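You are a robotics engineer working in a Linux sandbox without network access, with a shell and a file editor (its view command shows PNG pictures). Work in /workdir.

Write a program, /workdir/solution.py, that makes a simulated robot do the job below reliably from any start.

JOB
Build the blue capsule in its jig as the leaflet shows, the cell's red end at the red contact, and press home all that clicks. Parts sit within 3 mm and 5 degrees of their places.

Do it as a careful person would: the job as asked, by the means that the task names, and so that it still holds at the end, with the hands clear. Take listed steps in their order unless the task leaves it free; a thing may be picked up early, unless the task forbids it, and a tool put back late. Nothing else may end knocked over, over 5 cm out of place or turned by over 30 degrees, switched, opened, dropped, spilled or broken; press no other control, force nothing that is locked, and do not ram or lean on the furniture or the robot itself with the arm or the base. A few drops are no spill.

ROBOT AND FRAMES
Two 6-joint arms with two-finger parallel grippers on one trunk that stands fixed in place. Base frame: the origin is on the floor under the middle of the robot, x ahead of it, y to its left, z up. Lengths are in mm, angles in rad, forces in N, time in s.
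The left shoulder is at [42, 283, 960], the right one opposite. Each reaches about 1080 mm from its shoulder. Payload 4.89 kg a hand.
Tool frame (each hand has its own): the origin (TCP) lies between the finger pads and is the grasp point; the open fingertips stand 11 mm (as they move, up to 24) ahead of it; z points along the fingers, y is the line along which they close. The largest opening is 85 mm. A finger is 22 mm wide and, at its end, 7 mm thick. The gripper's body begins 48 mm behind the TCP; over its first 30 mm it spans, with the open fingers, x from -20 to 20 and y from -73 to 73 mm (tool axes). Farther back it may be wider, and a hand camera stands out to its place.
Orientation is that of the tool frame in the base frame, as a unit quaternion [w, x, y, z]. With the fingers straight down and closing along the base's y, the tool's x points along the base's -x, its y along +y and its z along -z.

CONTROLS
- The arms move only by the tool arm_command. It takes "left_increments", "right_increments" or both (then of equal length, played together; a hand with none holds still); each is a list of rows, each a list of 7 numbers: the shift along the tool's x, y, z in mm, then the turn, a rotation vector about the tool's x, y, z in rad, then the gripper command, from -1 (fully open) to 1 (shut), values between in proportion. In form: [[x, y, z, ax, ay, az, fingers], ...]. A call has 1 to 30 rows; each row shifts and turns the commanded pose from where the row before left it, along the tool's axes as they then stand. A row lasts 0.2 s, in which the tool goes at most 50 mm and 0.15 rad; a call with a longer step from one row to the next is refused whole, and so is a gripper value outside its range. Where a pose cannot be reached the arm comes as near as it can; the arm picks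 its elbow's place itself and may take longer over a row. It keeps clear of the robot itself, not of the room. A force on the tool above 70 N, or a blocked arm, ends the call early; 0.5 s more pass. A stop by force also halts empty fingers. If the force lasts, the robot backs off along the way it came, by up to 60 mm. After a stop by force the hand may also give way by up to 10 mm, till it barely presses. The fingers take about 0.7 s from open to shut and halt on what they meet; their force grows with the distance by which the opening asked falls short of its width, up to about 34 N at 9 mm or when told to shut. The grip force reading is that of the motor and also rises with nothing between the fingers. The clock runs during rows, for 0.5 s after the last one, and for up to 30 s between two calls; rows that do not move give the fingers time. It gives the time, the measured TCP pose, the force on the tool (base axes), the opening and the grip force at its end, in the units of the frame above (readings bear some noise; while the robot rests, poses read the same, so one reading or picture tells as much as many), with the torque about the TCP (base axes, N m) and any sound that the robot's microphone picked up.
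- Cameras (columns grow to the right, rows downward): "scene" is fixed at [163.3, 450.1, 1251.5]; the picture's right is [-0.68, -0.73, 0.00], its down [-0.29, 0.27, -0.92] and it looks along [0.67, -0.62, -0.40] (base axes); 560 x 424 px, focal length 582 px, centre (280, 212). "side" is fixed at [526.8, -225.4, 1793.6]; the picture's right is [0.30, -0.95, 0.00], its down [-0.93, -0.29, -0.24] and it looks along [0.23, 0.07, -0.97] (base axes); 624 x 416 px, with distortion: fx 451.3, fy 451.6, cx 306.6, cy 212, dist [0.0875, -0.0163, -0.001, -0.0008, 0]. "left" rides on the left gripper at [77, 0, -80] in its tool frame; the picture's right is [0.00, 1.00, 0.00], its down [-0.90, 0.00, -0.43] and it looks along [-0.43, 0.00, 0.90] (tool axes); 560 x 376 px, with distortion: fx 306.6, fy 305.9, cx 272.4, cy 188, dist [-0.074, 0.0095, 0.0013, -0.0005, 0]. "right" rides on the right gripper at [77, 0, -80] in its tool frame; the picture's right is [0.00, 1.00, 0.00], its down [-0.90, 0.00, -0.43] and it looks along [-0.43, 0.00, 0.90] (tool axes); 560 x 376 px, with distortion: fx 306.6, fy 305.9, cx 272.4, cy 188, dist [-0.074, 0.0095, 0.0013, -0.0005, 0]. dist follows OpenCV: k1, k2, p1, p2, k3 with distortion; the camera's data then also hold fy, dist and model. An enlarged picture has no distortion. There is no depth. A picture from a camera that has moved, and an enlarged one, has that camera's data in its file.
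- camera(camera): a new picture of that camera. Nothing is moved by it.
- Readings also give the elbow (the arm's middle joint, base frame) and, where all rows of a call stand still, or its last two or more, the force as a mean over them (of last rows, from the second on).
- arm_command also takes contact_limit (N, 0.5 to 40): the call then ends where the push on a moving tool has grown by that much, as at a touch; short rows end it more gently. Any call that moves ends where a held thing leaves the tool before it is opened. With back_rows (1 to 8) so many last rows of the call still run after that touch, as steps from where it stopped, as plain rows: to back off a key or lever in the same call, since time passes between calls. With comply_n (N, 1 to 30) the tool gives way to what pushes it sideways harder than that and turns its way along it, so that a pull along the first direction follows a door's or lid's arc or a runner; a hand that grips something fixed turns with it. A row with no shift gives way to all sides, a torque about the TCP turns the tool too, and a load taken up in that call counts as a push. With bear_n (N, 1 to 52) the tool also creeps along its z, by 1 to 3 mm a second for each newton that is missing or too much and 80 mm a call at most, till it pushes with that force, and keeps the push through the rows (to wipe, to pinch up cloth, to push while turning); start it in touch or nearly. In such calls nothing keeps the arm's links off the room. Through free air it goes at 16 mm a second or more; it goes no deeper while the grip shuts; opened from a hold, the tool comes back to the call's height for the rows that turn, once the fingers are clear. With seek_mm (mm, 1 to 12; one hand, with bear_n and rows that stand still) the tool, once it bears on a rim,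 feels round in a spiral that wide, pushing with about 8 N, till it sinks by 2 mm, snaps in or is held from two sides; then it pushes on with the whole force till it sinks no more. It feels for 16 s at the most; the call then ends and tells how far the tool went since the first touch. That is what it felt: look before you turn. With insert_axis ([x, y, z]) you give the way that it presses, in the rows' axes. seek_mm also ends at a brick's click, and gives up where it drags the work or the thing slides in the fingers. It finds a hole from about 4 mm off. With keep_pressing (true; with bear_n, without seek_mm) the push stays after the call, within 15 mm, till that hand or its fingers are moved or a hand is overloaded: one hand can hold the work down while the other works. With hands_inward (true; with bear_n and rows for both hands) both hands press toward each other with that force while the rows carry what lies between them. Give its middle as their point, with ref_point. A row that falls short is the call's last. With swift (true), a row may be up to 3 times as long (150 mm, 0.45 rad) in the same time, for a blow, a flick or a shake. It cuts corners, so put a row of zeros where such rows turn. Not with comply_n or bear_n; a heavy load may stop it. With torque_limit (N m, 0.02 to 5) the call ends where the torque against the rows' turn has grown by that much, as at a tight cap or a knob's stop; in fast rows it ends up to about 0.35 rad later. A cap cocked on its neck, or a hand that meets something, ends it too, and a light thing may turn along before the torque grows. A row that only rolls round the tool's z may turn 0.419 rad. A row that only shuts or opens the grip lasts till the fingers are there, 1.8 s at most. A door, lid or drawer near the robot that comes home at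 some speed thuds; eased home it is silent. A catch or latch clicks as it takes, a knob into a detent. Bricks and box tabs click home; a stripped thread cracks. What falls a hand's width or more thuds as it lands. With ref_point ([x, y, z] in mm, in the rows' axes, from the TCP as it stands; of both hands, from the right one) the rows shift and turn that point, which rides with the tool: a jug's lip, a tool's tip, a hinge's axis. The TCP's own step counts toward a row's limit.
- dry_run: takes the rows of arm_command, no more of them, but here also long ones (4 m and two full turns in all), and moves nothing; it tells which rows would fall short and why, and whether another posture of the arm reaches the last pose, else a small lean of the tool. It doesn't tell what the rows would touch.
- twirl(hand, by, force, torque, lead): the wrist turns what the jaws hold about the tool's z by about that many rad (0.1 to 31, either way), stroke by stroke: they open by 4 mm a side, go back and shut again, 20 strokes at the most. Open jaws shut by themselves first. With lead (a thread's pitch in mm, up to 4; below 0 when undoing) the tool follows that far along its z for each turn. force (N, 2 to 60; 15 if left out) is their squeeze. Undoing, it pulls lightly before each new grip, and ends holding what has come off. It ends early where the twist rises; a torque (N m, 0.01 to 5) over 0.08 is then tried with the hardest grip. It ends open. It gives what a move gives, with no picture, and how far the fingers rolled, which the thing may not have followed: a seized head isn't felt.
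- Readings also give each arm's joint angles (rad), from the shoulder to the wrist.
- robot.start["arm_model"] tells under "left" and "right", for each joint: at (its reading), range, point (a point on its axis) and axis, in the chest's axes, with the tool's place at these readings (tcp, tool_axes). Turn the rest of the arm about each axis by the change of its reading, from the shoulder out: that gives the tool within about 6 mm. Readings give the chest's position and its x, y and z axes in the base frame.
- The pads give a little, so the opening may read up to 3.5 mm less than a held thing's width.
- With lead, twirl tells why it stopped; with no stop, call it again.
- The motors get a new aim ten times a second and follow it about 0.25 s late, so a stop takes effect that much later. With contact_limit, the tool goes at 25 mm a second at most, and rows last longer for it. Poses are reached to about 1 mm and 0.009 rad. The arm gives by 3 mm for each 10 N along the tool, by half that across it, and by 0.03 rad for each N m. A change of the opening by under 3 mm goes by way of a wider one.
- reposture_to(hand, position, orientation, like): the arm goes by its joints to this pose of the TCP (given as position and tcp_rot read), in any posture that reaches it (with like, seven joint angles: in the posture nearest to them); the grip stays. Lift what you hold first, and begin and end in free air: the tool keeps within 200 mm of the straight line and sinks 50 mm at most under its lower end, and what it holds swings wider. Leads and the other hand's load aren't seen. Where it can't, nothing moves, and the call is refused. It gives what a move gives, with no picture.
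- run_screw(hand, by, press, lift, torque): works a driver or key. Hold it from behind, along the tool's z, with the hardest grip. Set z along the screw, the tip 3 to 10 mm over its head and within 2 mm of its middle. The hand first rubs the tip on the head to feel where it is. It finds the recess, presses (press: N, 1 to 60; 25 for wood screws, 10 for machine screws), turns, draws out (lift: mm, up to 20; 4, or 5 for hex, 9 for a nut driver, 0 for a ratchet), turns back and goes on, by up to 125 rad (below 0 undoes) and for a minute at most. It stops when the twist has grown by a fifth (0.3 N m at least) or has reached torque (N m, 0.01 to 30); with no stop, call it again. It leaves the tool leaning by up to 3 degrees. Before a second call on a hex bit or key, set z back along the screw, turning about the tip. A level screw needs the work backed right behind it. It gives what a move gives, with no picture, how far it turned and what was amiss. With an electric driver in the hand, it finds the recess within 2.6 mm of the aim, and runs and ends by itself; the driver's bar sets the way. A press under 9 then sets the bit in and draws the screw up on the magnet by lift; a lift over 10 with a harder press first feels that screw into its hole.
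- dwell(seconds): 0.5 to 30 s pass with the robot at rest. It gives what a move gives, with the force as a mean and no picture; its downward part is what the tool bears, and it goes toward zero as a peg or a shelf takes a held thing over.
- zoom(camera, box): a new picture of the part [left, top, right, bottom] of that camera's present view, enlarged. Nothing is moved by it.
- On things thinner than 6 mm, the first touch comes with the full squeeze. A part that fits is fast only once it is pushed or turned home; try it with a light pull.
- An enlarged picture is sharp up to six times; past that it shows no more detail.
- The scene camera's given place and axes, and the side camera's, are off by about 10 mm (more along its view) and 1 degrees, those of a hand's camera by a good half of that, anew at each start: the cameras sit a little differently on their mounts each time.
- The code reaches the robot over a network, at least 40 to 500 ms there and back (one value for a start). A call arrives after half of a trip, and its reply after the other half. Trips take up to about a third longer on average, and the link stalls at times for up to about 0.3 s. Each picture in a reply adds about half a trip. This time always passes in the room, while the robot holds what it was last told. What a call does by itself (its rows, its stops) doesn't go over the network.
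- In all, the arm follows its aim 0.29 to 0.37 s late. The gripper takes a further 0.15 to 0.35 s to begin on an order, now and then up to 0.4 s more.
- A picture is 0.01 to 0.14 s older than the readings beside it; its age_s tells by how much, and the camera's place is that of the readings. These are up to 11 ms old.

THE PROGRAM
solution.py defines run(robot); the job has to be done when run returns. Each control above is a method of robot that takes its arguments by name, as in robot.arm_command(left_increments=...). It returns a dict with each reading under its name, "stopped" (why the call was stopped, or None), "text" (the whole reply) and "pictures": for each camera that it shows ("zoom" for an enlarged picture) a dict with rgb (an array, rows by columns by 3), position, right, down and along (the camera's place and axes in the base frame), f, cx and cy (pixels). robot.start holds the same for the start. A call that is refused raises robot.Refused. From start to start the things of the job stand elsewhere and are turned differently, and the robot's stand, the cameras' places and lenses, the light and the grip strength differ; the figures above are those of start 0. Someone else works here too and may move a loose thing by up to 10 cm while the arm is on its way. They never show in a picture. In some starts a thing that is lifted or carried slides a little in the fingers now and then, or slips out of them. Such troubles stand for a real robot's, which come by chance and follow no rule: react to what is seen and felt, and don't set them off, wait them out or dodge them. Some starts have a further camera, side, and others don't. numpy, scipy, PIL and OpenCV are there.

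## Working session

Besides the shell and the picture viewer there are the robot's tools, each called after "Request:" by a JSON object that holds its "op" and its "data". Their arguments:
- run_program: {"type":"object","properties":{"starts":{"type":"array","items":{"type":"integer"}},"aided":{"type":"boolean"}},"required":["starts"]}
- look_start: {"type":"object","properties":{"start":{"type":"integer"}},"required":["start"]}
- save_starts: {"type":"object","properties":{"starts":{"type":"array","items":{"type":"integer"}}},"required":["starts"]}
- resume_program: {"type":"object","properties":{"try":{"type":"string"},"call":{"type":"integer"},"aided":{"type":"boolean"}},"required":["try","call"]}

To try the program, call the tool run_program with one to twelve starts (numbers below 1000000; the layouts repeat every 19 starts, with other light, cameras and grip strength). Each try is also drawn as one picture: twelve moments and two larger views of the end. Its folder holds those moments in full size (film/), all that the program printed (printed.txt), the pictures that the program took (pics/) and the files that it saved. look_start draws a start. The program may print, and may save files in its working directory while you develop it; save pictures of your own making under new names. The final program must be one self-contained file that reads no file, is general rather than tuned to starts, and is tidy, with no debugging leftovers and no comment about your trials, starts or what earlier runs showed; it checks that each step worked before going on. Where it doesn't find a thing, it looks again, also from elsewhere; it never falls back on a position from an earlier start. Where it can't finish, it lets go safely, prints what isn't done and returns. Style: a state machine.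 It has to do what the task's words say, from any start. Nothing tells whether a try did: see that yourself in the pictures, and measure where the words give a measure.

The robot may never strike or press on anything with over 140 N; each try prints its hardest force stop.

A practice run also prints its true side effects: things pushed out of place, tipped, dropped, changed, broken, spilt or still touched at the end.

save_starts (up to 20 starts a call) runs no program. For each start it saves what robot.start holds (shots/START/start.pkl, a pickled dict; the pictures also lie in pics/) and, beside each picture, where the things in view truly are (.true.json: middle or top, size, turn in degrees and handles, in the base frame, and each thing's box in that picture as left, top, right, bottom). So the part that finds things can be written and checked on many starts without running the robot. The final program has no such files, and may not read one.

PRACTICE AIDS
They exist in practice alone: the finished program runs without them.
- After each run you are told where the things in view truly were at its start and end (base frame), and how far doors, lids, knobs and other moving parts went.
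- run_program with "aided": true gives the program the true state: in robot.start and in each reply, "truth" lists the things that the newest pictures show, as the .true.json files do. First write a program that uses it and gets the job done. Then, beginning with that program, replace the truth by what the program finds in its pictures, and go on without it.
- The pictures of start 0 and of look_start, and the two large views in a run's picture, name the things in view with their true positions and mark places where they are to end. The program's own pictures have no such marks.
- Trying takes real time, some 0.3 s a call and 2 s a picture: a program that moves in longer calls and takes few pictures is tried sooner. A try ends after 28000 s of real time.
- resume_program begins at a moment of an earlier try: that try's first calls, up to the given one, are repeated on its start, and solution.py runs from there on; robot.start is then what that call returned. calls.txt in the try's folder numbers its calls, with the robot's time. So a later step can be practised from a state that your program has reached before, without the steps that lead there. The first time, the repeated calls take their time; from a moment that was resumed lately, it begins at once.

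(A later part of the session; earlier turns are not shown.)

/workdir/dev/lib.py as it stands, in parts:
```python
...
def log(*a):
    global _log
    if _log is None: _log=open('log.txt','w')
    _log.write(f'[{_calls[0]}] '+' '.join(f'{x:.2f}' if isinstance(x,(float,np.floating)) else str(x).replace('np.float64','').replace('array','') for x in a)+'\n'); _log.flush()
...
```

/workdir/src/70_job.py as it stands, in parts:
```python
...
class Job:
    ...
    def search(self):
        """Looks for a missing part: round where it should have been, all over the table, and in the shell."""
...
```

```bash
cd /workdir; cat dev/dt.py | head -80; cat dev/harness.py dev/drops.py dev/final.sh dev/sub.py; cat dev/t37.py dev/t38.py
```

```text
# dev tools
import sys,glob,pickle,time,builtins; sys.path.insert(0,'/workdir/dev')
import lib
from lib import *
from ba import load
from mont import mont
np.set_printoptions(suppress=True,precision=3,linewidth=200)
P0=pickle.load(open('/workdir/shots/0/start.pkl','rb'))['pictures']['right']
def newcam(): return Camera(P0)
def views(pat,cam): return [View(cam,c,c['hands'] if 'hands' in c else apply(tool_pose(c),gripper_triangles(c.get('opening',85)))) for c in load(pat)]
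def draw(view,items,k=1,gamma=1,found=False):
    im=cv2.resize(((view.picture['rgb'][...,::-1]/255.)**gamma*255).astype('uint8'),None,fx=k,fy=k,interpolation=cv2.INTER_CUBIC)
    for shape,at in items:
        t=Trace(shape,view,at,900)
        if len(t.index)<2: continue
        t.match(at,.5)
        good=(np.abs(t.offset)<max(1.2,.35*t.per_mm))&(t.score>.1)
        for p,g in zip(view.pixels(apply(at,t.points)),good):
            cv2.circle(im,tuple((((p+.5)*k-.5)*8).astype(int)),6,(0,255,255) if g else (255,0,255),-1,cv2.LINE_AA,3)
    return im
def fitdims(build,par,sets,free=None,reaches=(1.5,1,.7,.5,.4,.3),spacing=1.013,prior=.5,fixpose=False):
    """sets: list of [views, pose]; updates par and poses"""
    free=free or list(par); p0=dict(par)
    for reach in reaches:
        S=Shape(build(**par),spacing); D=[]
        for k in free:
            for e in (1e-7,-1e-7):
                S2=Shape(build(**dict(par,**{k:par[k]+e})),spacing)
                if len(S2.edge_points)==len(S.edge_points) and abs(S2.edge_points-S.edge_points).max()<1e-5: break
            else: print('bad',k); S2=S
            D.append((S2.edge_points-S.edge_points)/e)
        D=np.array(D); n=len(free); N=n+6*len(sets)
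        H=np.diag(np.r_[np.full(n,1/prior**2),np.full(N-n,1e12 if fixpose else 1e-3)]); g=H@np.r_[[par[k]-p0[k] for k in free],np.zeros(N-n)]; sup=[];ms=[]
        for i,(vs,at) in enumerate(sets):
            for t in traces_of(S,vs,at,1500):
                for r in ((.5,.4) if reach<.8 else ()):
                    t.match(at,r); m,w,_,_=t.equations(at,at[:3,3]); A=t.across; t.slip=-np.linalg.solve(A.T@(A*w[:,None])+np.eye(2)*4,A.T@(m*w))
                t.match(at,reach); miss,w,bp,_=t.equations(at,at[:3,3]); J=np.zeros((len(miss),N))
                J[:,:n]=np.einsum('ni,kni->nk',bp[:,:3]@at[:3,:3],D[:,t.index]); J[:,n+6*i:n+6*i+6]=bp
                A=t.across; B=J.T@(A*w[:,None]); Ci=np.linalg.inv(A.T@(A*w[:,None])+np.eye(2)*4); H+=J.T@(J*w[:,None])-B@Ci@B.T; g+=J.T@(miss*w)-B@Ci@(A.T@(miss*w)); miss=miss+A@t.slip; sup.append(t.support()); ms.append(np.median(abs(miss))/t.per_mm)
        s=-np.linalg.solve(H,g)*1.2
        for k,d in zip(free,s): par[k]+=d
        for i,st in enumerate(sets): st[1]=nudged(st[1],s[n+6*i:n+6*i+6],st[1][:3,3])
    sd=np.sqrt(np.diag(np.linalg.inv(H)))
    print('support %.2f med %.3f'%(np.mean(sup),np.mean(ms)),', '.join(f'{k}={par[k]:.2f}'+('?' if e>.08 else '') for k,e in zip(free,sd)))
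    return Shape(build(**par),spacing)
def pstr(at): return f"{at[:3,3].round(2)} yaw {np.degrees(azimuth_of(at[:3,0])):.2f} tilt {np.degrees(angle_between(at[:3,2],Z)):.2f}"
def cstr(c): return f"{c.error[:3,3].round(2)} {(rotvec(c.error[:3,:3])*1000).round(1)} {c.scale:.4f}"
import json
def pic(f,cam):
    c=json.load(open(f[:-4]+'.json')); c={k:np.array(v) if isinstance(v,list) else v for k,v in c.items()}; c['rgb']=cv2.imread(f)[...,::-1].copy()
    return View(cam,c,np.zeros((0,3,3)))
# ---- dev harness
import os,pickle,time,io,sys,resource,traceback
np.set_printoptions(suppress=True,precision=2,linewidth=200)
_G=globals(); _calls=[0]; _log=None
def log(*a):
    global _log
    if _log is None: _log=open('log.txt','w')
    _log.write(f'[{_calls[0]}] '+' '.join(f'{x:.2f}' if isinstance(x,(float,np.floating)) else str(x).replace('np.float64','').replace('array','') for x in a)+'\n'); _log.flush()
def pstr(at): return f"{at[:3,3].round(1)} yaw {np.degrees(azimuth_of(at[:3,0])):.1f} tilt {np.degrees(angle_between(at[:3,2],Z)):.1f}"
def _named():
    d={k:v for k,v in _G.items() if isinstance(v,(Kind,type)) and not k.startswith('_')}
    d.update(B0=BLOCKS[0],B1=BLOCKS[1]); return d
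class _P(pickle.Pickler):
    def persistent_id(s,o):
        if isinstance(o,_Robot): return 'robot'
        if isinstance(o,type) and o.__name__=='Refused': return 'refused'
        if isinstance(o,Terrain): return 'none'
        if isinstance(o,(Kind,type)):
            for k,v in _named().items():
                if v is o: return k
def save(name,o):
    with open(name,'wb') as f: _P(f).dump(o)
def restore(name,robot=None):
    class U(pickle.Unpickler):
        def persistent_load(s,k): return robot if k=='robot' else (robot.Refused if robot else Trouble) if k=='refused' else None if k=='none' else _named()[k]
    o=U(open(name,'rb')).load(); j=o[0] if isinstance(o,tuple) else o
    if hasattr(j,'bench'): j.bench.drawn=None,None
    return o
class _Robot:
    def __init__(s,r): s.r=r; s.start=r.start; s.Refused=r.Refused
    def __getattr__(s,k):
        def f(**kw):
            _calls[0]+=1; out=getattr(s.r,k)(**kw)
            if k!='zoom':
                extra=[l for l in out['text'].split('\n') if not l.startswith(('left_','right_','clock','chest','left joints','right joints'))]
                if out.get('stopped') or any(e.strip() for e in extra): log('   reply',{a:b for a,b in kw.items() if 'incr' not in a},' / '.join(extra).replace(': the force on the tool changed by as much as was asked; the commanded pose now lies on the row\'s line, as far along as the tool got','')[:400])
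            return out if k in('zoom','camera') else dict(out,pictures={})
        return f
def draw(view,items,gamma=.7):
    im=np.ascontiguousarray(((view.picture['rgb'][...,::-1]/255.)**gamma*255).astype('uint8'))
    for shape,at in items:
        t=Trace(shape,view,at,500)
        if len(t.index)<2: continue
        t.match(at,.5)
        good=(np.abs(t.offset)<max(1.2,.35*t.per_mm))&(t.score>.1)
        for p,g in zip(view.pixels(apply(at,t.points)),good):
            cv2.circle(im,tuple((p*8).astype(int)),6,(0,255,255) if g else (255,0,255),-1,cv2.LINE_AA,3)
    return im
def shots(name,views,items):
    if not views: return
    cv2.imwrite(f'v{_calls[0]:04d}_{name}.jpg',np.hstack([cv2.resize(draw(v,items),(560,376)) for v in views]))
def keep(name,j,views):
    import copy
    vs=[copy.copy(v) for v in views]
    for v in vs: v.image=None; v.screens=None; v.hands=v.hands.astype('f4')
    save(f'k{_calls[0]:04d}_{name}.pkl',(j,vs))
def kept(f):
    j,vs=restore(f)
    for v in vs: v.image=cv2.GaussianBlur(v.picture["rgb"].astype(np.uint16) * 256, (0, 0), 0.7); v.screens=v.hands
    return j,vs
def drive(j,state,until=None):
    import faulthandler
    wd=open('watchdog.txt','w'); t0=os.stat('watchdog.txt').st_mtime
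    try:
        while state:
            log('STATE',state.__name__,len(j.built),'cpu %.0f'%time.process_time(),'clock',max(h.reply['clock'] for h in j.hands))
            if state.__name__ not in ('look_round','calibrate'): j.overviews={}
            for h in j.hands: h.reply=dict(h.reply,pictures={})
            save(f's{_calls[0]:04d}.pkl',(j,state.__name__))
            if until and until(j,state): break
            if os.stat('log.txt').st_mtime-t0>2400: print('REAL TIME UP'); break
            faulthandler.dump_traceback_later(500,exit=True,file=wd)
            state=j.advance(state)
    except Exception: log(traceback.format_exc()); print("CRASH")
    faulthandler.cancel_dump_traceback_later()
def ticket():
    import os
        try: os.mkdir(f'/workdir/dev/tickets/{n}'); return n
        except FileExistsError: pass
_restore=restore
def restore(name,robot=None):
    o=_restore(name,robot); j=o[0] if isinstance(o,tuple) else o
    if isinstance(j,Job) and 'done' not in j.__dict__: b=j.__dict__.pop('built'); j.done=b+[None]*(12-len(b))
    return o
# practice only (aided runs): lets go of parts on purpose, or lays them on their side, to try the recovery
_plain_run=run
def run(robot):
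    if 'truth' not in robot.start:
        _G['log']=_G['shots']=_G['keep']=lambda *a: None
        return _plain_run(robot)
    start=int(re.search(r'start(\d+)',os.getcwd()).group(1)); rng=np.random.default_rng(start)
    j=Job(_Robot(robot)); todo=set() if start in NO_DROPS+RIGHTING else set(np.flatnonzero(rng.random(12)<.5).tolist())
    fly=Fitter.fly
    def dropping(s,poses,opening=None):
        if s.load and len(j.built) in todo and len(poses)>5 and sys._getframe(2).f_code.co_name in('carry','find_legs'):
            todo.discard(len(j.built)); k=int(len(poses)*rng.uniform(.25,.95)); rows=[]
            for i,g in enumerate((list(poses)+[poses[-1]]*4)[:k+4]):
                st=inverse(s.aim)@g; s.aim=g
                rows.append([*map(float,st[:3,3]),*map(float,rotvec(st[:3,:3])),1 if i<k else 1-2*(s.load_width+16)/85])
            for i in range(0,len(rows),30): s.note(s.robot.arm_command(**{s.name+'_increments':rows[i:i+30]}))
            log('DROP',s.load.kind.name,k,len(poses),s.load_at[:3,3]-j.shell.at[:3,3])
            s.set_fingers(0); raise Trouble('test drop')
        return fly(s,poses,opening)
    Fitter.fly=dropping
    import builtins; _G['print']=lambda *a: None
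    stop=lambda j,s:j.troubles>6 or j.searches>4
    if start in RIGHTING:
        drive(j,j.look_round,lambda j,s:s==j.next_step)
        for i in range(6): j.done[i]=Thing(STEPS[i].kind,j.seat)
        cg=Job.choose_grasp
        def choose_grasp(s):
            out=cg(s)
            if out==s.pick and s.plan.goal is None:
                log('RIGHTED after',s.ferries); s.begin_step(); k=s.part.kind
                for gap in (0,5,10,15):
                    s.plan=plan_carry(s.hands,s.bench.terrain(but=[s.part]),s.part.at@k.symmetries,shifted(next(s.resting_places(ON_SIDE)),gap*Z),k.grasps)
                    if s.plan.hand: break
                else: return None
            return out
        Job.choose_grasp=choose_grasp
        drive(j,j.next_step,lambda j,s:stop(j,s) or j.right.reply['clock']>1100)
    else: drive(j,j.look_round,stop)
    log('END',len(j.built)); builtins.print('built',len(j.built))
NO_DROPS=(176,); RIGHTING=(191,192)
cd /workdir; python3 - <<'P'
import glob,re
txt='\n\n\n'.join(open(f).read().strip('\n') for f in sorted(glob.glob('src/*.py')))+'\n'
txt=''.join(l for l in txt.splitlines(True) if not re.match(r'\s*(log|shots|keep)\(',l))
assert not re.search(r'(?<![\w.])(log|shots|keep)\(',txt)
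open('solution.py','w').write(txt); print(len(txt.splitlines()),'lines; longest',max(map(len,txt.splitlines())))
P
python3 -m py_compile solution.py
def sub(f,a,b,n=1):
    f='/workdir/'+f; s=open(f).read(); assert a in s,(f,a); open(f,'w').write(s.replace(a,b,n))
def between(f,a,b,new):
    f='/workdir/'+f; s=open(f).read(); i=s.index(a); j=s.index(b,i+1) if b else len(s); open(f,'w').write(s[:i]+new+s[j:])
# replay of the last search of runs/033_start175 with the old loop
from dt import *
import signal; signal.alarm(400)
lib.log=lambda *a: print('     ',*a)
j,st=restore('runs/034_start175/s0222.pkl') if glob.glob('runs/034_start175/s0222.pkl') else restore(sorted(f for f in glob.glob('runs/034_start175/s022*.pkl'))[0])
print(st,len(j.built),j.part.kind.name,j.part.middle)
j.bench.things.remove(j.part); j.misses=[j.part.middle]; j.searches=1
middle=np.clip(j.misses[-1][:2],WORK_AREA[0]+170,WORK_AREA[1]-170); area=middle+[[-190],[190]]
hand=j.nearest_hand(np.r_[middle,750]); vs=[]
for ns in ([243,244,245,246],[248,249,250,251]):
    ps=[pic(f'runs/033_start175/pics/{n}_zoom.png',hand.camera) for n in ns]; hand.at=ps[0].tool
    for p in ps: p.hands=p.screens=apply(hand.at,gripper_triangles(85))
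    it=itertools.chain(ps,itertools.repeat(ps[-1])); hand.picture=lambda box: next(it)
    vs.append(Panorama(hand,area,j.bench.level))
import inspect
old={}; src=open('dev/src_v1/55_scout.py').read(); G=dict(vars(lib)); exec(src[src.index('def sightings'):src.index('def sameness')],G)
kinds=[BUFFER]
for n in range(8):
    if not kinds: print('ended'); break
    kind=kinds.pop(0); wanted=2-sum(t.kind is kind for t in j.bench.things)
    for t in G['sightings'](j.bench,vs,kind,wanted,j.misses)[:wanted]:
        j.bench.things.append(t); kinds+=j.forget_mistaken(t); print(n,t.kind.name,t.middle,t.grade)
print('new code:'); j.take_stock(vs)
# closer replay of runs/033_start175 with the old loop
from dt import *
import signal; signal.alarm(550)
lib.log=lambda *a: None
D='runs/033_start175/pics/'
ns=sorted(int(f[-12:-9]) for f in glob.glob(D+'*_zoom.png')); groups=[]
for n in ns:
    if groups and groups[-1][-1]==n-1: groups[-1].append(n)
    else: groups.append([n])
pans=[g for g in groups if len(g)>2]; print(pans)
src=open('dev/src_v1/55_scout.py').read(); G=dict(vars(lib)); exec(src[src.index('def sightings'):src.index('def sameness')],G)
def pan(j,g,area):
    hand=j.nearest_hand(np.r_[area.mean(0),750]); ps=[pic(D+f'{n:03d}_zoom.png',hand.camera) for n in g]; hand.at=ps[0].tool
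    for p in ps: p.hands=p.screens=apply(hand.at,gripper_triangles(85))
    it=itertools.chain(ps,itertools.repeat(ps[-1])); hand.picture=lambda box: next(it)
    return Panorama(hand,area,j.bench.level)
def old_stock(j,views):
    kinds=BLOCKS[::-1]+sorted(PARTS,key=lambda k:-k.shape.radius)
    for n in range(22):
        if not kinds: print(' ended'); return
        kind=kinds.pop(0); wanted=max(sum(s.kind is kind for s in STEPS),1)-sum(t.kind is kind for t in j.bench.things)
        if wanted>0:
            for t in G['sightings'](j.bench,views,kind,wanted,j.misses if kind is j.step.kind and j.searches%3 else [])[:wanted]:
                j.bench.things.append(t); f=j.forget_mistaken(t); kinds+=f; print(' ',n,t.kind.name,t.middle.round(),round(t.grade,4),[k.name for k in f])
    print(' LOOPS')
j,st=restore('runs/034_start175/s0048.pkl'); j.bench.things=j.bench.things[:2]
vs=[pan(j,g,np.c_[WORK_AREA[:,0],np.clip([y-225,y+225],*WORK_AREA[:,1])]) for g,y in zip(pans,np.linspace(WORK_AREA[1,1]-100,WORK_AREA[0,1]+100,6))]
old_stock(j,vs); j.bench.extend_table()
for i in range(4): j.next_step(); j.tick_off()
j.next_step(); j.bench.things.remove(j.part); j.misses=[j.part.middle]; j.searches=1; print(j.part.kind.name,j.part.middle)
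base=list(j.bench.things); rng=np.random.default_rng(0)
for k in range(10):
    j.bench.things=list(base); area=j.misses[0][:2]+rng.normal(0,.7,2)+[[-190],[190]]
    old_stock(j,[pan(j,g,area) for g in pans[-2:]])
```

```bash
cd /workdir; for s in 171 172 173 174 176 177 178 179 180 181 182; do echo "== $s"; cat runs/033_start$s/printed.txt | head -8; done; cat src/40_arm.py | sed -n 1,178p
```

```text
== 171
pick: the logger board is no longer where it was
== 172
== 173
set_down: the left arm was stopped: stopped in row 8 (left hand): the held thing left the tool; the commanded pose is now the measured one
== 174
== 176
draw_near: there is no way to take the upper shell
draw_near: there is no way to take the upper shell
draw_near: there is no way to take the upper shell
draw_near: there is no way to take the upper shell
draw_near: there is no way to take the upper shell
draw_near: there is no way to take the upper shell
draw_near: there is no way to take the upper shell
draw_near: there is no way to take the upper shell
== 177
set_down: the left arm was stopped: stopped in row 8 (left hand): the held thing left the tool; the commanded pose is now the measured one
carry: the right arm was stopped: stopped in row 8 (right hand): the held thing left the tool; the commanded pose is now the measured one
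find_legs: the beeper module slipped out of the fingers
draw_near: there is no way to take the beeper module
draw_near: there is no way to take the beeper module
Not done: beeper module, radio module, upper shell, push pin, push pin, rubber bung
== 178
push_home: the drying cartridge sticks 2 mm above its seat
== 179
set_down: the left arm was stopped: stopped in row 18 (left hand): the held thing left the tool; the commanded pose is now the measured one
carry: the left arm was stopped: stopped in row 19 (left hand): the held thing left the tool; the commanded pose is now the measured one
carry: the right arm was stopped: stopped in row 14 (right hand): the held thing left the tool; the commanded pose is now the measured one
carry: the right arm was stopped: stopped in row 17 (right hand): the held thing left the tool; the commanded pose is now the measured one
== 180
== 181
carry: the right arm was stopped: stopped in row 11 (right hand): the held thing left the tool; the commanded pose is now the measured one
== 182
# -------------------------------------------------------------------------------- arms

UPPER_ARM, FOREARM, WRIST_OFFSET, WRIST_LINK, TOOL_LENGTH = 425.0, 392.0, 134.0, 100.0, 242.0
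ROLL_LIMIT = 2.98
STIFFNESS = 3.0  # N for each mm that the tool is held back
FINGERS_DOWN = axes_from(Y, -Z)


class Trouble(Exception):
    """A step did not work as it should; the job may try it again."""


class Arm:
    """One arm with its gripper and camera: kinematics and plain moves."""

    def __init__(self, robot, name):
        self.robot, self.name = robot, name
        start = robot.start
        self.base = np.add(start["chest position"], start["arm_model"][name]["point"][0])
        self.mirror = np.array([1, 1 if name == "right" else -1, 1.0])
        self.camera = Camera(start["pictures"].get(name) or robot.camera(camera=name)["pictures"][name])
        self.bias = np.zeros(3)  # what the readings of the tool's place lack
        self.clicked = False
        self.note(start)
        self.aim = self.at.copy()
        self.asked_opening = FULL_OPENING

    def note(self, reply):
        w, x, y, z = reply[self.name + "_tcp_rot"]
        self.at = pose(reply[self.name + "_position"] + self.bias, Rotation.from_quat([x, y, z, w]).as_matrix())
        self.opening = reply[self.name + "_width"]
        self.force = np.array(reply[self.name + "_wrist_force"])
        self.clicked |= bool(re.search("heard:.*(snap|click)", reply.get("text", "")))
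        self.reply = reply

    def match_readings(self, views, readings):
        """Makes the readings agree with the places of these views, but for what turns with the tool."""
        slopes = np.concatenate([np.c_[at[:3, :3], np.eye(3)] for at in readings])
        gaps = np.concatenate([view.eye - (at @ self.camera.mount)[:3, 3] for view, at in zip(views, readings)])
        shift = np.linalg.solve(slopes.T @ slopes + np.diag([0.01] * 3 + [0] * 3), slopes.T @ gaps)[3:]
        self.bias = self.bias + shift
        self.at, self.aim = shifted(self.at, shift), shifted(self.aim, shift)

    def own_side(self, at):
        """Poses seen from the first joint, mirrored so that both arms look alike."""
        return ((at[..., :3, 3] - self.base) * self.mirror,
                at[..., :3, :3] * np.outer(self.mirror, self.mirror))

    def angles(self, at):
        """The arm's swivel and the wrist's pitch, bend and roll for these tool poses."""
        place, axes = self.own_side(at)
        centre = place - TOOL_LENGTH * axes[..., 2]
        swivel = azimuth_of(centre) - np.arcsin(
            WRIST_OFFSET / np.maximum(length(centre[..., :2]), WRIST_OFFSET))
        axes = turn(-swivel[..., None] * Z) @ axes
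        pitch = np.arctan2(-axes[..., 0, 2], -axes[..., 2, 2])
        bend = np.arcsin(np.clip(axes[..., 1, 2], -1, 1))
        roll = np.arctan2(axes[..., 1, 0], axes[..., 1, 1])
        return swivel, pitch, bend, roll

    def compose(self, position, pitch, bend, roll):
        """The tool poses at these places with these wrist angles."""
        place = (position - self.base) * self.mirror
        swivel = azimuth_of(place) - np.arcsin(np.clip(
            (WRIST_OFFSET + TOOL_LENGTH * np.sin(bend)) / length(place[..., :2]), -1, 1))
        axes = (turn(swivel[..., None] * Z) @ turn(pitch[..., None] * Y)
                @ turn(bend[..., None] * X) @ FINGERS_DOWN @ turn(roll[..., None] * Z))
        return pose(position, axes * np.outer(self.mirror, self.mirror))

    def wrist_joints(self, at):
        """Centres and axes of the three wrist joints."""
        swivel, pitch, _, _ = self.angles(at)
        across = direction(swivel + np.pi / 2) * self.mirror
        ahead = direction(swivel, np.pi / 2 + pitch) * self.mirror
        along = at[..., :3, 2]
        third = at[..., :3, 3] - TOOL_LENGTH * along
        second = third - WRIST_LINK * ahead
        return (second - 127 * across, across), (second, ahead), (third, along)

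    def spare_reach(self, at):
        """How far the arm could still stretch or fold at these poses; below 0 where it can't be."""
        swivel, pitch, bend, roll = self.angles(at)
        stretch = length(self.wrist_joints(at)[0][0] - self.base)
        easy = ((swivel < 1) & (pitch > -1.7) & (pitch < 1.2) & (bend > -0.9) & (bend < 1.15)
                & (np.abs(roll) < ROLL_LIMIT))
        folded = np.interp(stretch, [200, 300, 390, 430], [-100, 0, 8, 400])
        return np.where(easy, np.minimum(UPPER_ARM + FOREARM - 4 - stretch, folded), -1000)

    def balls(self, at):
        """Centres of balls of 45 mm radius that cover the wrist, the forearm and, the last four, the upper arm."""
        joints = self.wrist_joints(at)
        centres = [centre + step * axis for centre, axis in joints for step in (-25, 15, 55)]
        wrist, across = joints[0]
        span = wrist - self.base
        stretch = length(span)[..., None]
        part = (UPPER_ARM ** 2 - FOREARM ** 2 + stretch ** 2) / (2 * stretch)
        rise = np.sqrt(np.maximum(UPPER_ARM ** 2 - part ** 2, 0)) * self.mirror[1]
        elbow = self.base + unit(span) * part + unit(np.cross(span, across)) * rise
        centres += [wrist + (elbow - wrist) * share for share in np.linspace(0.15, 1, 6)]
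        centres += [at[..., :3, 3] - back * at[..., :3, 2] for back in (150, 125)]
        centres += [elbow + (self.base - elbow) * share + 150 * across for share in (0, 0.2, 0.4, 0.6)]
        return np.stack(centres, -2)

    def path(self, start, goal, step=40.0, split=1):
        """Poses along a straight line, split of them to a row, with the wrist turning evenly."""
        first, last = np.array(self.angles(start)[1:]), np.array(self.angles(goal)[1:])
        shift = goal[:3, 3] - start[:3, 3]
        for count in itertools.count(max(1, int(np.ceil(length(shift) / step)))):
            share = np.linspace(0, 1, count * split + 1)[:, None]
            poses = self.compose(start[:3, 3] + share * shift, *(first + share * (last - first)).T)
            turns = rotvec(poses[:-1, :3, :3].transpose(0, 2, 1) @ poses[1:, :3, :3])
            if length(turns).max() * split < 0.145 or count > 200:
                return poses[1:]

    def follow(self, poses, opening=None, **options):
        """Goes through the poses, a row each. Tells whether the way was cut short."""
        if opening is not None:
            self.asked_opening = float(np.clip(opening, 0, FULL_OPENING))
        fingers = 1 - 2 * self.asked_opening / FULL_OPENING
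        for first in range(0, len(poses), 30):
            rows, began = [], self.aim
            for goal in poses[first:first + 30]:
                step = inverse(self.aim) @ goal
                rows.append([*map(float, step[:3, 3]), *map(float, rotvec(step[:3, :3])), fingers])
                self.aim = goal
            self.note(self.robot.arm_command(**{self.name + "_increments": rows}, **options))
            if self.reply["stopped"]:
                way = unit(self.aim[:3, 3] - began[:3, 3])
                on_line = shifted(began, way * (way @ (self.at[:3, 3] - began[:3, 3])))
                straight = length(on_line[:3, 3] - self.at[:3, 3]) < 3 and "contact_limit" in options
                self.aim = on_line if straight else self.at.copy()
                return True
        return False

    def settle(self, gain=0.25):
        """In free air the tool stands where it was told to, but for a little scatter."""
        error = self.at[:3, 3] - self.aim[:3, 3]
        twist = rotvec(self.at[:3, :3] @ self.aim[:3, :3].T)
        self.aim = pose(self.aim[:3, 3] + np.where(np.abs(error) > 2.2, 0.9, gain) * error,
                        turn((0.9 if length(twist) > 0.02 else 0.3) * twist) @ self.aim[:3, :3])

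    def fly(self, poses, opening=None):
        """Goes through these poses in free air, and eases into the last."""
        poses = [self.aim, *poses]
        last = inverse(poses[-2]) @ poses[-1]
        if length(last[:3, 3]) > 8 or length(rotvec(last[:3, :3])) > 0.03:
            poses.insert(-1, poses[-2] @ pose(0.8 * last[:3, 3], turn(0.8 * rotvec(last[:3, :3]))))
        if self.follow(poses[1:] + poses[-1:], opening):
            raise Trouble(f"the {self.name} arm was stopped: {self.reply['stopped']}")
        if "out of reach" in self.reply["text"] and length(self.at[:3, 3] - self.aim[:3, 3]) > 3:
            self.aim = self.at.copy()
            raise Trouble(f"the {self.name} arm fell short of its goal")
        self.settle()

    def move(self, goal, opening=None, step=40.0):
        self.fly(self.path(self.aim, goal, step), opening)

    def feel(self, shift, limit, step=2.0):
        """Goes straight on till something pushes back this hard. Tells whether it did."""
        count = int(np.clip(np.ceil(length(shift) / step), 1, 30))
        poses = [shifted(self.aim, shift * share) for share in np.arange(1, count + 1) / count]
        return self.follow(poses, contact_limit=limit)

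    def approach(self, position, limit):
        """Feels its way to a place in legs, each of which makes up for the miss of the one before.

        Tells whether it got there.
        """
        for share, gain in ((0.45, 0.75), (0.6, 0.45), (1, 0)):
            if self.feel(share * (position - self.aim[:3, 3]), limit, step=3):
                return length(position - self.at[:3, 3]) < 2.5
            if gain:
                self.settle(gain)
        return True

    def set_fingers(self, opening):
        self.follow([self.aim], opening)
```

```bash
cd /workdir; python3 - <<'P'
import glob,re
n=0
for r in ('020','023','029','032','034','035'):
    for d in sorted(glob.glob(f'runs/{r}_start*')):
        try: L=open(d+'/log.txt').read().split('\n')
        except: continue
        n+=1
        st=None;took=None
        for i,l in enumerate(L):
            m=re.search(r'STATE (\w+) (\d+).*clock ([\d.]+)',l)
            if m:
                st=m.groups()
                if took=='next': took=float(st[2])
            if '  took' in l: took='next'
            if 'left the tool' in l or 'slipped out' in l and 'left the tool' not in L[i-1]:
                if 'TROUBLE' in l and 'left the tool' in l: continue
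                nx=next((x for x in L[i:] if 'STATE' in x),'')
                loc=next((x for x in L[i:] if 'located' in x),'')
                print(d[5:],st,took,nx[-8:],loc[8:110])
print(n)
P
```

```text
020_start100 ('carry', '7', '587.10') 587.1 k 591.80 located radio module [ 802.9 -193.8  740.9] yaw 113.9 tilt 56.8 0.33 moved [-51.73 -28.88 -10.56]
020_start98 ('carry', '2', '387.30') 387.3 k 391.00 located drying cartridge [806.4 -94.1 757.8] yaw -14.8 tilt 65.0 0.23 moved [-2.41 20.8  17.66]
023_start116 ('set_down', '0', '168.60') 168.6 k 170.70 located cell [954.6 207.1 749. ] yaw -15.8 tilt 89.9 0.76 moved [38.88 40.89  1.2 ]
023_start126 ('set_down', '7', '681.90') 681.9 k 687.10 located radio module [741.  -65.9 750. ] yaw -178.2 tilt 90.1 0.81 moved [ 4.21 22.17  2.24]
029_start141 ('carry', '5', '763.00') 763.0 k 766.30 located logger board [ 772.6 -129.9  771.8] yaw -155.5 tilt 38.5 0.28 moved [-3.95 -8.62 29.57]
029_start149 ('carry', '9', '1051.60') 1051.6  1054.20 located push pin [ 852.  -198.3  752.8] yaw 1.0 tilt 104.5 0.16 moved [21.61 22.75  1.55]
029_start149 ('carry', '9', '1147.10') 1147.1  1149.80 located push pin [ 877.5 -193.4  743.3] yaw -3.9 tilt 69.1 0.22 moved [ 17.06 -29.94  -9.24]
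029_start149 ('carry', '10', '1342.80') 1342.8  1346.70 located push pin [ 919.6 -363.4  762.9] yaw 75.7 tilt 82.8 0.29 moved [ -0.07 -43.61 -44.25]
029_start150 ('set_down', '1', '293.60') 293.6 k 299.60 located sensor [729.  -76.  791.6] yaw -38.2 tilt 54.3 0.10 moved [35.66 41.55 53.51]
032_start157 ('carry', '8', '797.10') 797.1 k 799.90 located upper shell [ 989.  -366.1  739.3] yaw 41.3 tilt 0.8 0.99 moved [ 23.77 -65.53   4.52]
032_start163 ('set_down', '7', '854.50') 854.5 k 860.30 located radio module [652.7 -97.3 740.7] yaw 77.9 tilt 41.9 0.69 moved [-32.98 -45.79  -0.87]
032_start163 ('set_down', '11', '1180.10') 1180.1  1183.40 located rubber bung [ 795.  -145.5  749.7] yaw 7.4 tilt 41.4 0.00 moved [ -7.02 -71.89 -52.61]
034_start177 ('pick', '0', '154.80') None k 173.40 located cell [861.1 116.3 749.5] yaw -7.8 tilt 89.9 0.79 moved [ 9.19 -3.41  1.43]
034_start177 ('recover', '0', '173.40') None k 178.10 located cell [861.1 116.3 749.5] yaw -7.8 tilt 89.9 0.79 moved [ 9.19 -3.41  1.43]
034_start177 ('find_legs', '6', '665.40') 665.4 k 669.10 located beeper module [ 808.6 -273.5  770.2] yaw -168.1 tilt 1.8 0.54 moved [ 16.15 -22.3   -9.92]
034_start184 ('recover', '8', '1273.50') 1267.6  1276.10 located upper shell [ 850.7 -194.7  773.9] yaw 94.9 tilt 15.4 0.92 moved [ -9.36 -50.73 -14.1 ]
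034_start185 ('set_down', '4', '599.50') 599.5 k 602.20 located rubber buffer [856.5  41.6 740.2] yaw -10.2 tilt 0.2 0.90 moved [ 40.61 -21.89  10.14]
034_start187 ('pick', '1', '402.20') 281.3 k 415.70 located sensor [ 889.8 -284.8  773.2] yaw 25.5 tilt 90.5 0.49 moved [ 0.9  -1.76 14.28]
035_start176 ('carry', '8', '764.20') 764.2 k 766.60 located upper shell [1039.4 -427.7  739.3] yaw -108.8 tilt 0.9 0.99 moved [ 45.03 -78.12   4.25]
035_start192 ('set_down', '6', '950.00') 950.0 k 956.60 located beeper module [733.  -14.  755.5] yaw 60.0 tilt 179.9 0.76 moved [ 23.34 -14.12  -0.14]
035_start193 ('pick', '0', '190.90') 172.4 k 208.80 located cell [720.5  33.2 748.2] yaw 67.6 tilt 90.1 0.81 moved [-0.78  0.69  0.63]
035_start193 ('recover', '0', '208.80') 172.4 k 211.10 located cell [720.5  33.2 748.2] yaw 67.6 tilt 90.1 0.81 moved [-0.78  0.69  0.63]
035_start193 ('set_down', '7', '967.20') 967.2 k 970.70 located radio module [746.  -45.4 740.7] yaw 174.0 tilt 40.7 0.76 moved [  9.16 -25.92  -0.58]
035_start193 ('set_down', '7', '1177.00') 1177.0  1181.30 located radio module [674.5  -0.1 784.2] yaw -63.3 tilt 48.3 0.00 moved [-55.02  55.4   42.19]
035_start193 ('carry', '7', '1376.90') 1376.9  1380.90 located radio module [ 858.3 -123.   766. ] yaw -89.1 tilt 3.6 0.32 moved [14.5  -6.92 -9.8 ]
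035_start194 ('carry', '1', '231.30') 231.3 k 233.40 located sensor [818.9 -15.6 750.8] yaw 1.4 tilt 89.5 0.85 moved [ 19.7   44.79 -22.09]
035_start201 ('carry', '10', '1069.30') 1069.3  1072.80 located push pin [ 819.9 -158.4  759.3] yaw -65.6 tilt 70.6 0.23 moved [  5.44 -43.95 -39.84]
71
```

```bash
cd /workdir; python3 - <<'P'
import glob,re
for r in ('035',):
    for d in sorted(glob.glob(f'runs/{r}_start*')):
        L=open(d+'/log.txt').read().split('\n')
        for i,l in enumerate(L):
            if 'DROP' in l:
                k=next((k for k in range(i,len(L)) if 'tick_off' in L[k] or 'END' in L[k]),len(L)-1)
                sts=[re.search(r'STATE (\w+)',x).group(1) for x in L[i:k+1] if 'STATE' in x]
                print(d[9:],l[6:75],'|',' '.join(s for s in sts if s not in('recover','look_again','choose_grasp','begin_fitting','carry','align','insert','next_step','plug','find_legs','push_home')))
P
```

```text
start193 DROP sensor 4 12 [-8.11 17.   58.31] | search locate pick check tick_off
start193 DROP rubber buffer 7 12 [-0.37 75.19 72.38] | search locate pick set_down locate pick check tick_off
start193 DROP rubber buffer 7 14 [ 14.04 -54.61 106.64] | pick check tick_off
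start193 DROP beeper module 9 14 [-52.81 170.44  47.01] | search locate pick set_down locate pick tick_off
start193 DROP radio module 19 22 [ 0.87 19.96 54.6 ] | search locate pick set_down locate pick set_down locate pick set_down search survey locate pick set_down locate pick set_down locate pick set_down locate pick search search_shell locate search survey locate pick set_down locate pick tick_off
start194 DROP drying cartridge 8 18 [-39.14  39.25  87.65] | search locate pick check tick_off
start194 DROP rubber buffer 6 9 [ -0.84  74.64 102.69] | search locate pick check tick_off
start194 DROP rubber buffer 5 13 [-37.05 -21.39  54.68] | search survey locate pick check tick_off
start194 DROP beeper module 21 25 [-39.3  195.1   51.53] | search locate pick set_down locate pick tick_off
start194 DROP radio module 7 12 [ 0.99 21.55 69.76] | pick tick_off
start194 DROP push pin 13 15 [ 1.03 73.94 74.52] | search locate pick tick_off
start194 DROP rubber bung 14 18 [ 1.53  1.81 72.11] | search search survey locate pick set_down locate pick tick_off
start195 DROP cell 33 36 [ 0.15 55.12 54.34] | search search survey search search_shell locate pick set_down locate pick tick_off
start195 DROP sensor 9 13 [  0.87 -28.64  32.63] | search search survey search search_shell locate pick set_down locate pick set_down locate pick set_down locate pick check tick_off
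start195 DROP rubber buffer 8 11 [ 0.83 74.24 65.99] | pick set_down locate pick check tick_off
start195 DROP logger board 12 20 [ -6.11 -50.65  70.87] | search locate pick check tick_off
start195 DROP beeper module 14 22 [-45.62 124.08  48.41] | pick set_down locate pick tick_off
start195 DROP push pin 6 9 [ -0.67 -73.67  73.77] | search search survey locate draw_near draw_near draw_near draw_near pick set_down locate pick tick_off
start195 DROP rubber bung 8 10 [ 0.39 -1.05 72.33] | pick put_aside set_down locate pick set_down locate pick set_down locate pick set_down locate pick tick_off
start196 DROP sensor 9 14 [  0.09 -29.11  45.48] | search locate pick set_down locate pick check tick_off
start196 DROP rubber buffer 10 15 [  0.95 -74.35  71.19] | search locate pick check tick_off
start196 DROP logger board 21 27 [-5.18  5.19 61.95] | search locate pick check tick_off
start196 DROP beeper module 11 20 [-23.78  65.28  63.48] | search locate pick set_down locate pick set_down locate pick tick_off
start196 DROP radio module 5 19 [ 70.12 174.95  42.13] | search locate pick set_down locate pick tick_off
start196 DROP upper shell 15 20 [ 1.24 -0.64 69.4 ] | draw_near draw_near draw_near search locate pick set_down locate search survey search search_shell locate search survey search
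start197 DROP rubber buffer 3 11 [ 47.48 -60.1   88.53] | pick check tick_off
start197 DROP radio module 5 13 [-37.87  45.29  54.17] | search locate pick set_down locate pick tick_off
start197 DROP upper shell 14 18 [-1.29  0.41 49.55] | search search survey search search_shell locate pick put_aside set_down locate pick tick_off
start197 DROP push pin 8 12 [-1.36 74.22 72.25] | search locate pick set_down locate pick set_down locate pick tick_off
start197 DROP rubber bung 12 16 [ 2.98 -1.09 72.65] | pick press_home check tick_off
start198 DROP drying cartridge 9 14 [  0.12 -52.4   86.33] | search locate pick set_down locate pick check tick_off
start198 DROP beeper module 8 11 [-40.58 195.44  57.99] | pick put_aside put_aside set_down locate pick set_down locate pick set_down locate pick set_down locate pick set_down locate pick tick_off
start198 DROP radio module 7 12 [-0.43 21.91 66.36] | search search survey locate pick set_down locate pick set_down locate pick set_down locate pick tick_off
start198 DROP upper shell 6 16 [  36.69 -113.99   67.42] | pick tick_off
start198 DROP rubber bung 10 20 [ -42.87 -109.92   67.12] | search locate pick put_aside set_down locate pick set_down locate pick set_down locate pick tick_off
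start199 DROP drying cartridge 8 22 [ 34.14 136.52  40.39] | search locate pick set_down locate pick check tick_off
start199 DROP rubber buffer 15 17 [  0.72  73.92 104.58] | search locate pick set_down locate pick check tick_off
start199 DROP beeper module 10 13 [-41.5  196.69  63.72] | search locate search survey locate draw_near search search_shell locate draw_near search survey locate search
start200 DROP drying cartridge 3 12 [-23.41   3.61  54.7 ] | search survey locate pick set_down locate pick check tick_off
start200 DROP rubber buffer 13 15 [-2.23 73.64 67.  ] | search locate pick check tick_off
start200 DROP radio module 5 9 [-0.   21.47 54.74] | pick tick_off
start200 DROP upper shell 3 12 [ 55.82 -73.26  64.11] | pick tick_off
start200 DROP push pin 5 15 [-69.03 166.21  45.02] | pick set_down locate pick tick_off
start200 DROP push pin 8 15 [  21.13 -113.62   69.03] | search locate pick set_down locate pick set_down locate pick tick_off
start200 DROP rubber bung 7 13 [-16.14 -17.54  77.02] | search locate pick tick_off
start201 DROP drying cartridge 6 18 [-55.01   6.34  80.86] | search locate pick set_down locate pick check tick_off
start201 DROP beeper module 4 19 [-122.13  -63.71   41.61] | search locate pick set_down locate pick set_down locate pick tick_off
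```

```bash
cd /workdir; cat src/55_scout.py; cat dev/full.py dev/build.sh
```

```text
# ---------------------------------------------------------------------- finding things

WORK_AREA = np.array([[540.0, -760.0], [1160.0, 470.0]])  # what the two arms reach of a table ahead


def within(points, area):
    return ((points[..., :2] > area[0]) & (points[..., :2] < area[1])).all(-1)


def crossing(eye_a, rays_a, eye_b, rays_b):
    """Where pairs of rays come nearest to each other, and how near."""
    normals = np.cross(rays_a, rays_b)
    reach = dot(np.cross(eye_b - eye_a, rays_b), normals) / np.maximum(dot(normals, normals), 1e-9)
    gap = dot(unit(normals), eye_b - eye_a)
    return eye_a + rays_a * reach[..., None] + unit(normals) * gap[..., None] / 2, np.abs(gap)


def table_colour(views, level):
    colours = []
    for view in views:
        pixels = np.stack(grid(*(np.arange(0, size, 5) for size in view.size)), -1)
        colours.append(view.colours(pixels[None, within(view.on_level(pixels, level), WORK_AREA)])[0])
    colours = np.concatenate(colours)
    return np.median(colours[colours[:, 1] > np.percentile(colours[:, 1], 40)], 0)


def stereo_points(first, second):
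    """The places of the small marks that both views show."""
    sift = cv2.SIFT_create(contrastThreshold=0.02)
    (marks_a, codes_a), (marks_b, codes_b) = (
        sift.detectAndCompute(cv2.cvtColor(view.picture["rgb"], cv2.COLOR_RGB2GRAY), None)
        for view in (first, second))
    pairs = np.array([(marks_a[best.queryIdx].pt, marks_b[best.trainIdx].pt)
                      for best, rival in cv2.BFMatcher().knnMatch(codes_a, codes_b, 2)
                      if best.distance < 0.8 * rival.distance]).reshape(-1, 2, 2)
    points, gaps = crossing(first.eye, first.rays(pairs[:, 0]), second.eye, second.rays(pairs[:, 1]))
    return points[gaps < 12]


def leaflet_shape(points, level):
    """The leaflet is the one tall thing near the work: a leaning sheet on a stand."""
    points = points[(points[:, 2] > level + 30) & within(points, WORK_AREA + [[0, 0], [250, 0]])]
    if len(points) < 20:
        raise Trouble("the leaflet is not in sight")
    a, b, c = points[np.random.default_rng(0).integers(len(points), size=(3, 500))]
    normals = unit(np.cross(b - a, c - a))
    flat = (np.abs(dot(points - a[:, None], normals[:, None])) < 8) & (length(normals[:, :2]) > 0.7)[:, None]
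    points = points[flat[flat.sum(1).argmax()]]
    points = points[cKDTree(points).query(points, 3)[0][:, -1] < 60]
    if len(points) < 20:
        raise Trouble("the leaflet is not in sight")
    normal = np.linalg.svd(points - points.mean(0))[2][-1]
    sheet = pose(points.mean(0), axes_from(Z, normal * -np.sign(normal[0])))
    across, up, _ = apply(inverse(sheet), points).T
    foot = (level - sheet[2, 3]) / sheet[2, 1]
    left, right, top = across.min() - 25, across.max() + 25, up.max() + 25
    faces = box("white", (left + right) / 2, (foot + top) / 2, (right - left) / 2, (top - foot) / 2, -1, 0)
    return Shape([(apply(sheet, corners), paint) for corners, paint in faces[-1:]])


def blobs(view, paint, smallest, largest, level, narrowest=1):
    """The middle pixels of the patches of a paint whose area, in square mm, is in this range."""
    mask = likeness(view.tones(view.image[::2, ::2] / np.float32(256)), PAINT[paint]) > 0.5
    mask[mask] = view.inside(2 * np.argwhere(mask)[:, ::-1])
    mask = cv2.morphologyEx(mask.astype(np.uint8), cv2.MORPH_OPEN, np.ones((narrowest, narrowest)))
    _, _, stats, middles = cv2.connectedComponentsWithStats(mask)
    middles, areas = 2 * middles[1:], 4.0 * stats[1:, cv2.CC_STAT_AREA]
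    areas *= (apply(inverse(view.at), view.on_level(middles, level))[:, 2] / view.focal) ** 2
    middles = middles[(areas > smallest) & (areas < largest)]
    return middles[view.shows(view.on_level(middles, level))]


def convex(mask):
    filled = mask.astype(np.uint8)
    if mask.any():
        cv2.fillConvexPoly(filled, cv2.convexHull(cv2.findNonZero(filled)), 1)
    return filled > 0


class Panorama(View):
    """Enlarged pictures from one place, joined into one that looks straight down on an area."""

    PER_MM = 1.8

    def __init__(self, hand, area, level):
        eye = apply(hand.at @ hand.camera.mount, np.zeros(3))
        x, y = (np.arange(low, high, 1 / self.PER_MM, np.float32) for low, high in area.T)
        ground = np.stack(np.broadcast_arrays(x, y[::-1, None], np.float32(level)), -1)
        whole = hand.picture([0, 0, *hand.camera.size])
        hand.bench.screen([whole], eye, np.inf, but=hand.bench.things)
        coarse = ground[::8, ::8]
        image = whole.colours(whole.pixels(ground))
        self.mask = whole.shows(coarse.reshape(-1, 3)).reshape(coarse.shape[:2])
        table = likeness(whole.tones(image[::8, ::8]) * np.float32([0.8, 1, 1]), PAINT["table"]) > 0.5
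        table = ndimage.binary_opening(table & self.mask, iterations=2)
        self.mask &= ndimage.binary_dilation(convex(table), iterations=4)
        image, wanted = image / whole.exposure, self.mask.copy()
        for _ in range(8):
            if wanted.mean() < 0.015:
                break
            need = ndimage.uniform_filter(wanted * 1.0, (40, 58), mode="constant")
            need = ndimage.gaussian_filter(need, 5, mode="constant") * wanted
            view = hand.look(coarse.reshape(-1, 3)[need.argmax()], 215)
            pixels = view.pixels(ground)
            new = view.inside(pixels)
            image[new] = view.colours(pixels)[new] / view.exposure
            wanted &= ~new[::8, ::8]
        picture = {"rgb": np.clip(image, 0, 255).astype(np.uint8), "position": eye, "down": -Y, "along": -Z,
                   "f": self.PER_MM * (eye[2] - level), "cx": self.PER_MM * (eye[0] - x[0]) + 0.5,
                   "cy": self.PER_MM * (y[-1] - eye[1]) + 0.5}
        camera = Camera(picture)
        camera.table_colour = hand.camera.table_colour
        super().__init__(camera, picture, whole.hands)

    def inside(self, pixels):
        columns, rows = np.clip(pixels / 8 + 0.5, 0, np.array(self.mask.shape[::-1]) - 1).astype(int).T
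        return super().inside(pixels) & self.mask[rows, columns]

    def rings(self):
        """For two small radii, the middle pixels of round outlines and how round they are."""
        field = Patch.edge_field(self.tones(self.image / np.float32(256)))
        y, x = np.mgrid[-27:28, -27:28]
        found = {}
        for radius in (7.2, 10.8):
            ring = np.exp(-0.5 * (np.hypot(x, y) / self.PER_MM - radius) ** 2) / (2 * np.pi * radius * self.PER_MM)
            score = sum(cv2.filter2D(field[..., i], -1, ring * wave(2 * np.arctan2(y, x)))
                        for i, wave in enumerate((np.cos, np.sin)))
            peaks = (score > 0.25) & (score == cv2.dilate(score, np.ones((31, 31))))
            found[radius] = list(zip(np.argwhere(peaks)[:, ::-1], score[peaks]))
        return found

    def leads(self, kind, level):
        """Pixels at which a thing of this kind may lie, each with how likely that is."""
        size = kind.shape.radius
        leads = [(pixel, 0.45) for pixel in blobs(self, kind.paints[0], 0.2 * size ** 2, 4 * size ** 2, level,
                                                  41 if kind in BLOCKS else 1)]
        if size < 27:
            leads += self.rings[min(self.rings, key=lambda radius: abs(radius - kind.hold.halves[1]))]
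        square = np.stack(grid(*[np.linspace(-0.35, 0.35, 9)] * 2), -1) * size * self.PER_MM
        for pixel, form in leads:
            tones = self.tones(self.colours((pixel + square)[None]))
            share = sum(likeness(tones, PAINT[paint]).mean() for paint in kind.paints)
            if share > 0.15:
                yield pixel, form * min(2 * share, 1)


def views_of(views, place, radius, most=3):
    """Those of the views that show most of what lies round a place."""
    probes = place + all_directions(24)[:13] * radius * [0.8, 0.8, 0.3]
    shares = np.array([view.shows(probes).mean() for view in views])
    return [views[i] for i in np.argsort(-shares)[:most] if shares[i] > max(0.3, 0.7 * shares.max())]


def overlap(a, b):
    """Whether two things claim the same room. Parts may lie on the jig or on a block, and in the shell."""
    small, large = sorted((a, b), key=lambda thing: thing.kind.shape.radius)
    low, high = large.kind.shape.corners.min(0) + 2, large.kind.shape.corners.max(0) - 2
    high[2] = (np.inf if small.kind in BLOCKS else high[2] + 3 if large.kind in PARTS
               else 13 if large.kind in BLOCKS else 0)
    inner = apply(inverse(large.at), small.middle)
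    return bool(((inner > low) & (inner < high)).all()) or length((a.middle - b.middle) * [1, 1, 0.6]) < 11


def sightings(bench, views, kind, wanted, barred=()):
    """The things of a kind that some panoramas show away from the barred places, the surest first."""
    doubtful = [thing for thing in bench.things if thing.kind in PARTS and thing.grade < SURE_GRADE]
    terrain, leads, tried, found = bench.terrain(but=bench.things if kind in BLOCKS else doubtful), [], [], []
    flat = [thing for thing in bench.things if thing.kind in BLOCKS]
    for view in bench.screen(views, np.zeros(3), np.inf, but=flat + doubtful):
        for pixel, odds in view.leads(kind, bench.level):
            ray = view.on_level(pixel, bench.level + np.arange(60, 9, -2)[:, None])
            leads.append((odds, ray[np.r_[ray[:-1, 2] < terrain.heights(ray[:-1], 1) + 10, True].argmax()]))
    doubt = 8 + 0.2 * kind.shape.radius
    for _, place in sorted(leads, key=lambda lead: -lead[0]):
        if len(tried) >= 40 or sum(thing.grade > SURE_GRADE for thing in found) >= wanted:
            break
        taken = tried + [thing.middle for thing in bench.things + found
                         if thing.kind is kind or thing.kind in PARTS and thing.grade > 0.85]
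        if any(length(place - old) < doubt for old in taken):
            continue
        tried.append(place)
        chosen = views_of(views, place, kind.shape.radius)
        if chosen:
            thing = recognise(kind, chosen, place, doubt, bench.level, terrain)
            rivals = [other for other in bench.things + found if other.grade >= thing.grade
                      or other.kind.shape.radius > 1.5 * kind.shape.radius]
            if (thing.grade > LEAST_GRADE + 0.15 * (kind in BLOCKS)
                    and all(length((thing.middle - old)[:2]) > 12 for old in barred)
                    and not any(overlap(thing, other) for other in rivals)):
                found = [other for other in found if not overlap(thing, other)] + [thing]
    return sorted(found, key=lambda thing: -thing.grade)[:wanted]


def sameness(sights, views, point, enough=0.8):
    """A cost for looking at a point from nearly where it has been seen from already."""
    return 2 * np.max([np.zeros(len(sights))]
                      + [enough - angle_between(sights, view.eye - point) for view in views], 0)
def run(robot):
    j=Job(_Robot(robot)); drive(j,j.look_round,lambda j,s:j.troubles>5 or j.right.reply['clock']>2500)
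    log('END',len(j.built),resource.getrusage(0).ru_maxrss); print('built',len(j.built))
cd /workdir; python3 - "$@" <<'P'
import glob,sys
fs=sorted(glob.glob('src/*.py'))
txt='\n\n\n'.join(open(f).read().strip('\n') for f in fs)+'\n'
open("dev/lib.py","w").write(txt+open("dev/harness.py").read())
open('solution.py','w').write(txt+''.join('\n\n'+open(f).read() for f in sys.argv[1:]))
P
python3 -m py_compile solution.py
```

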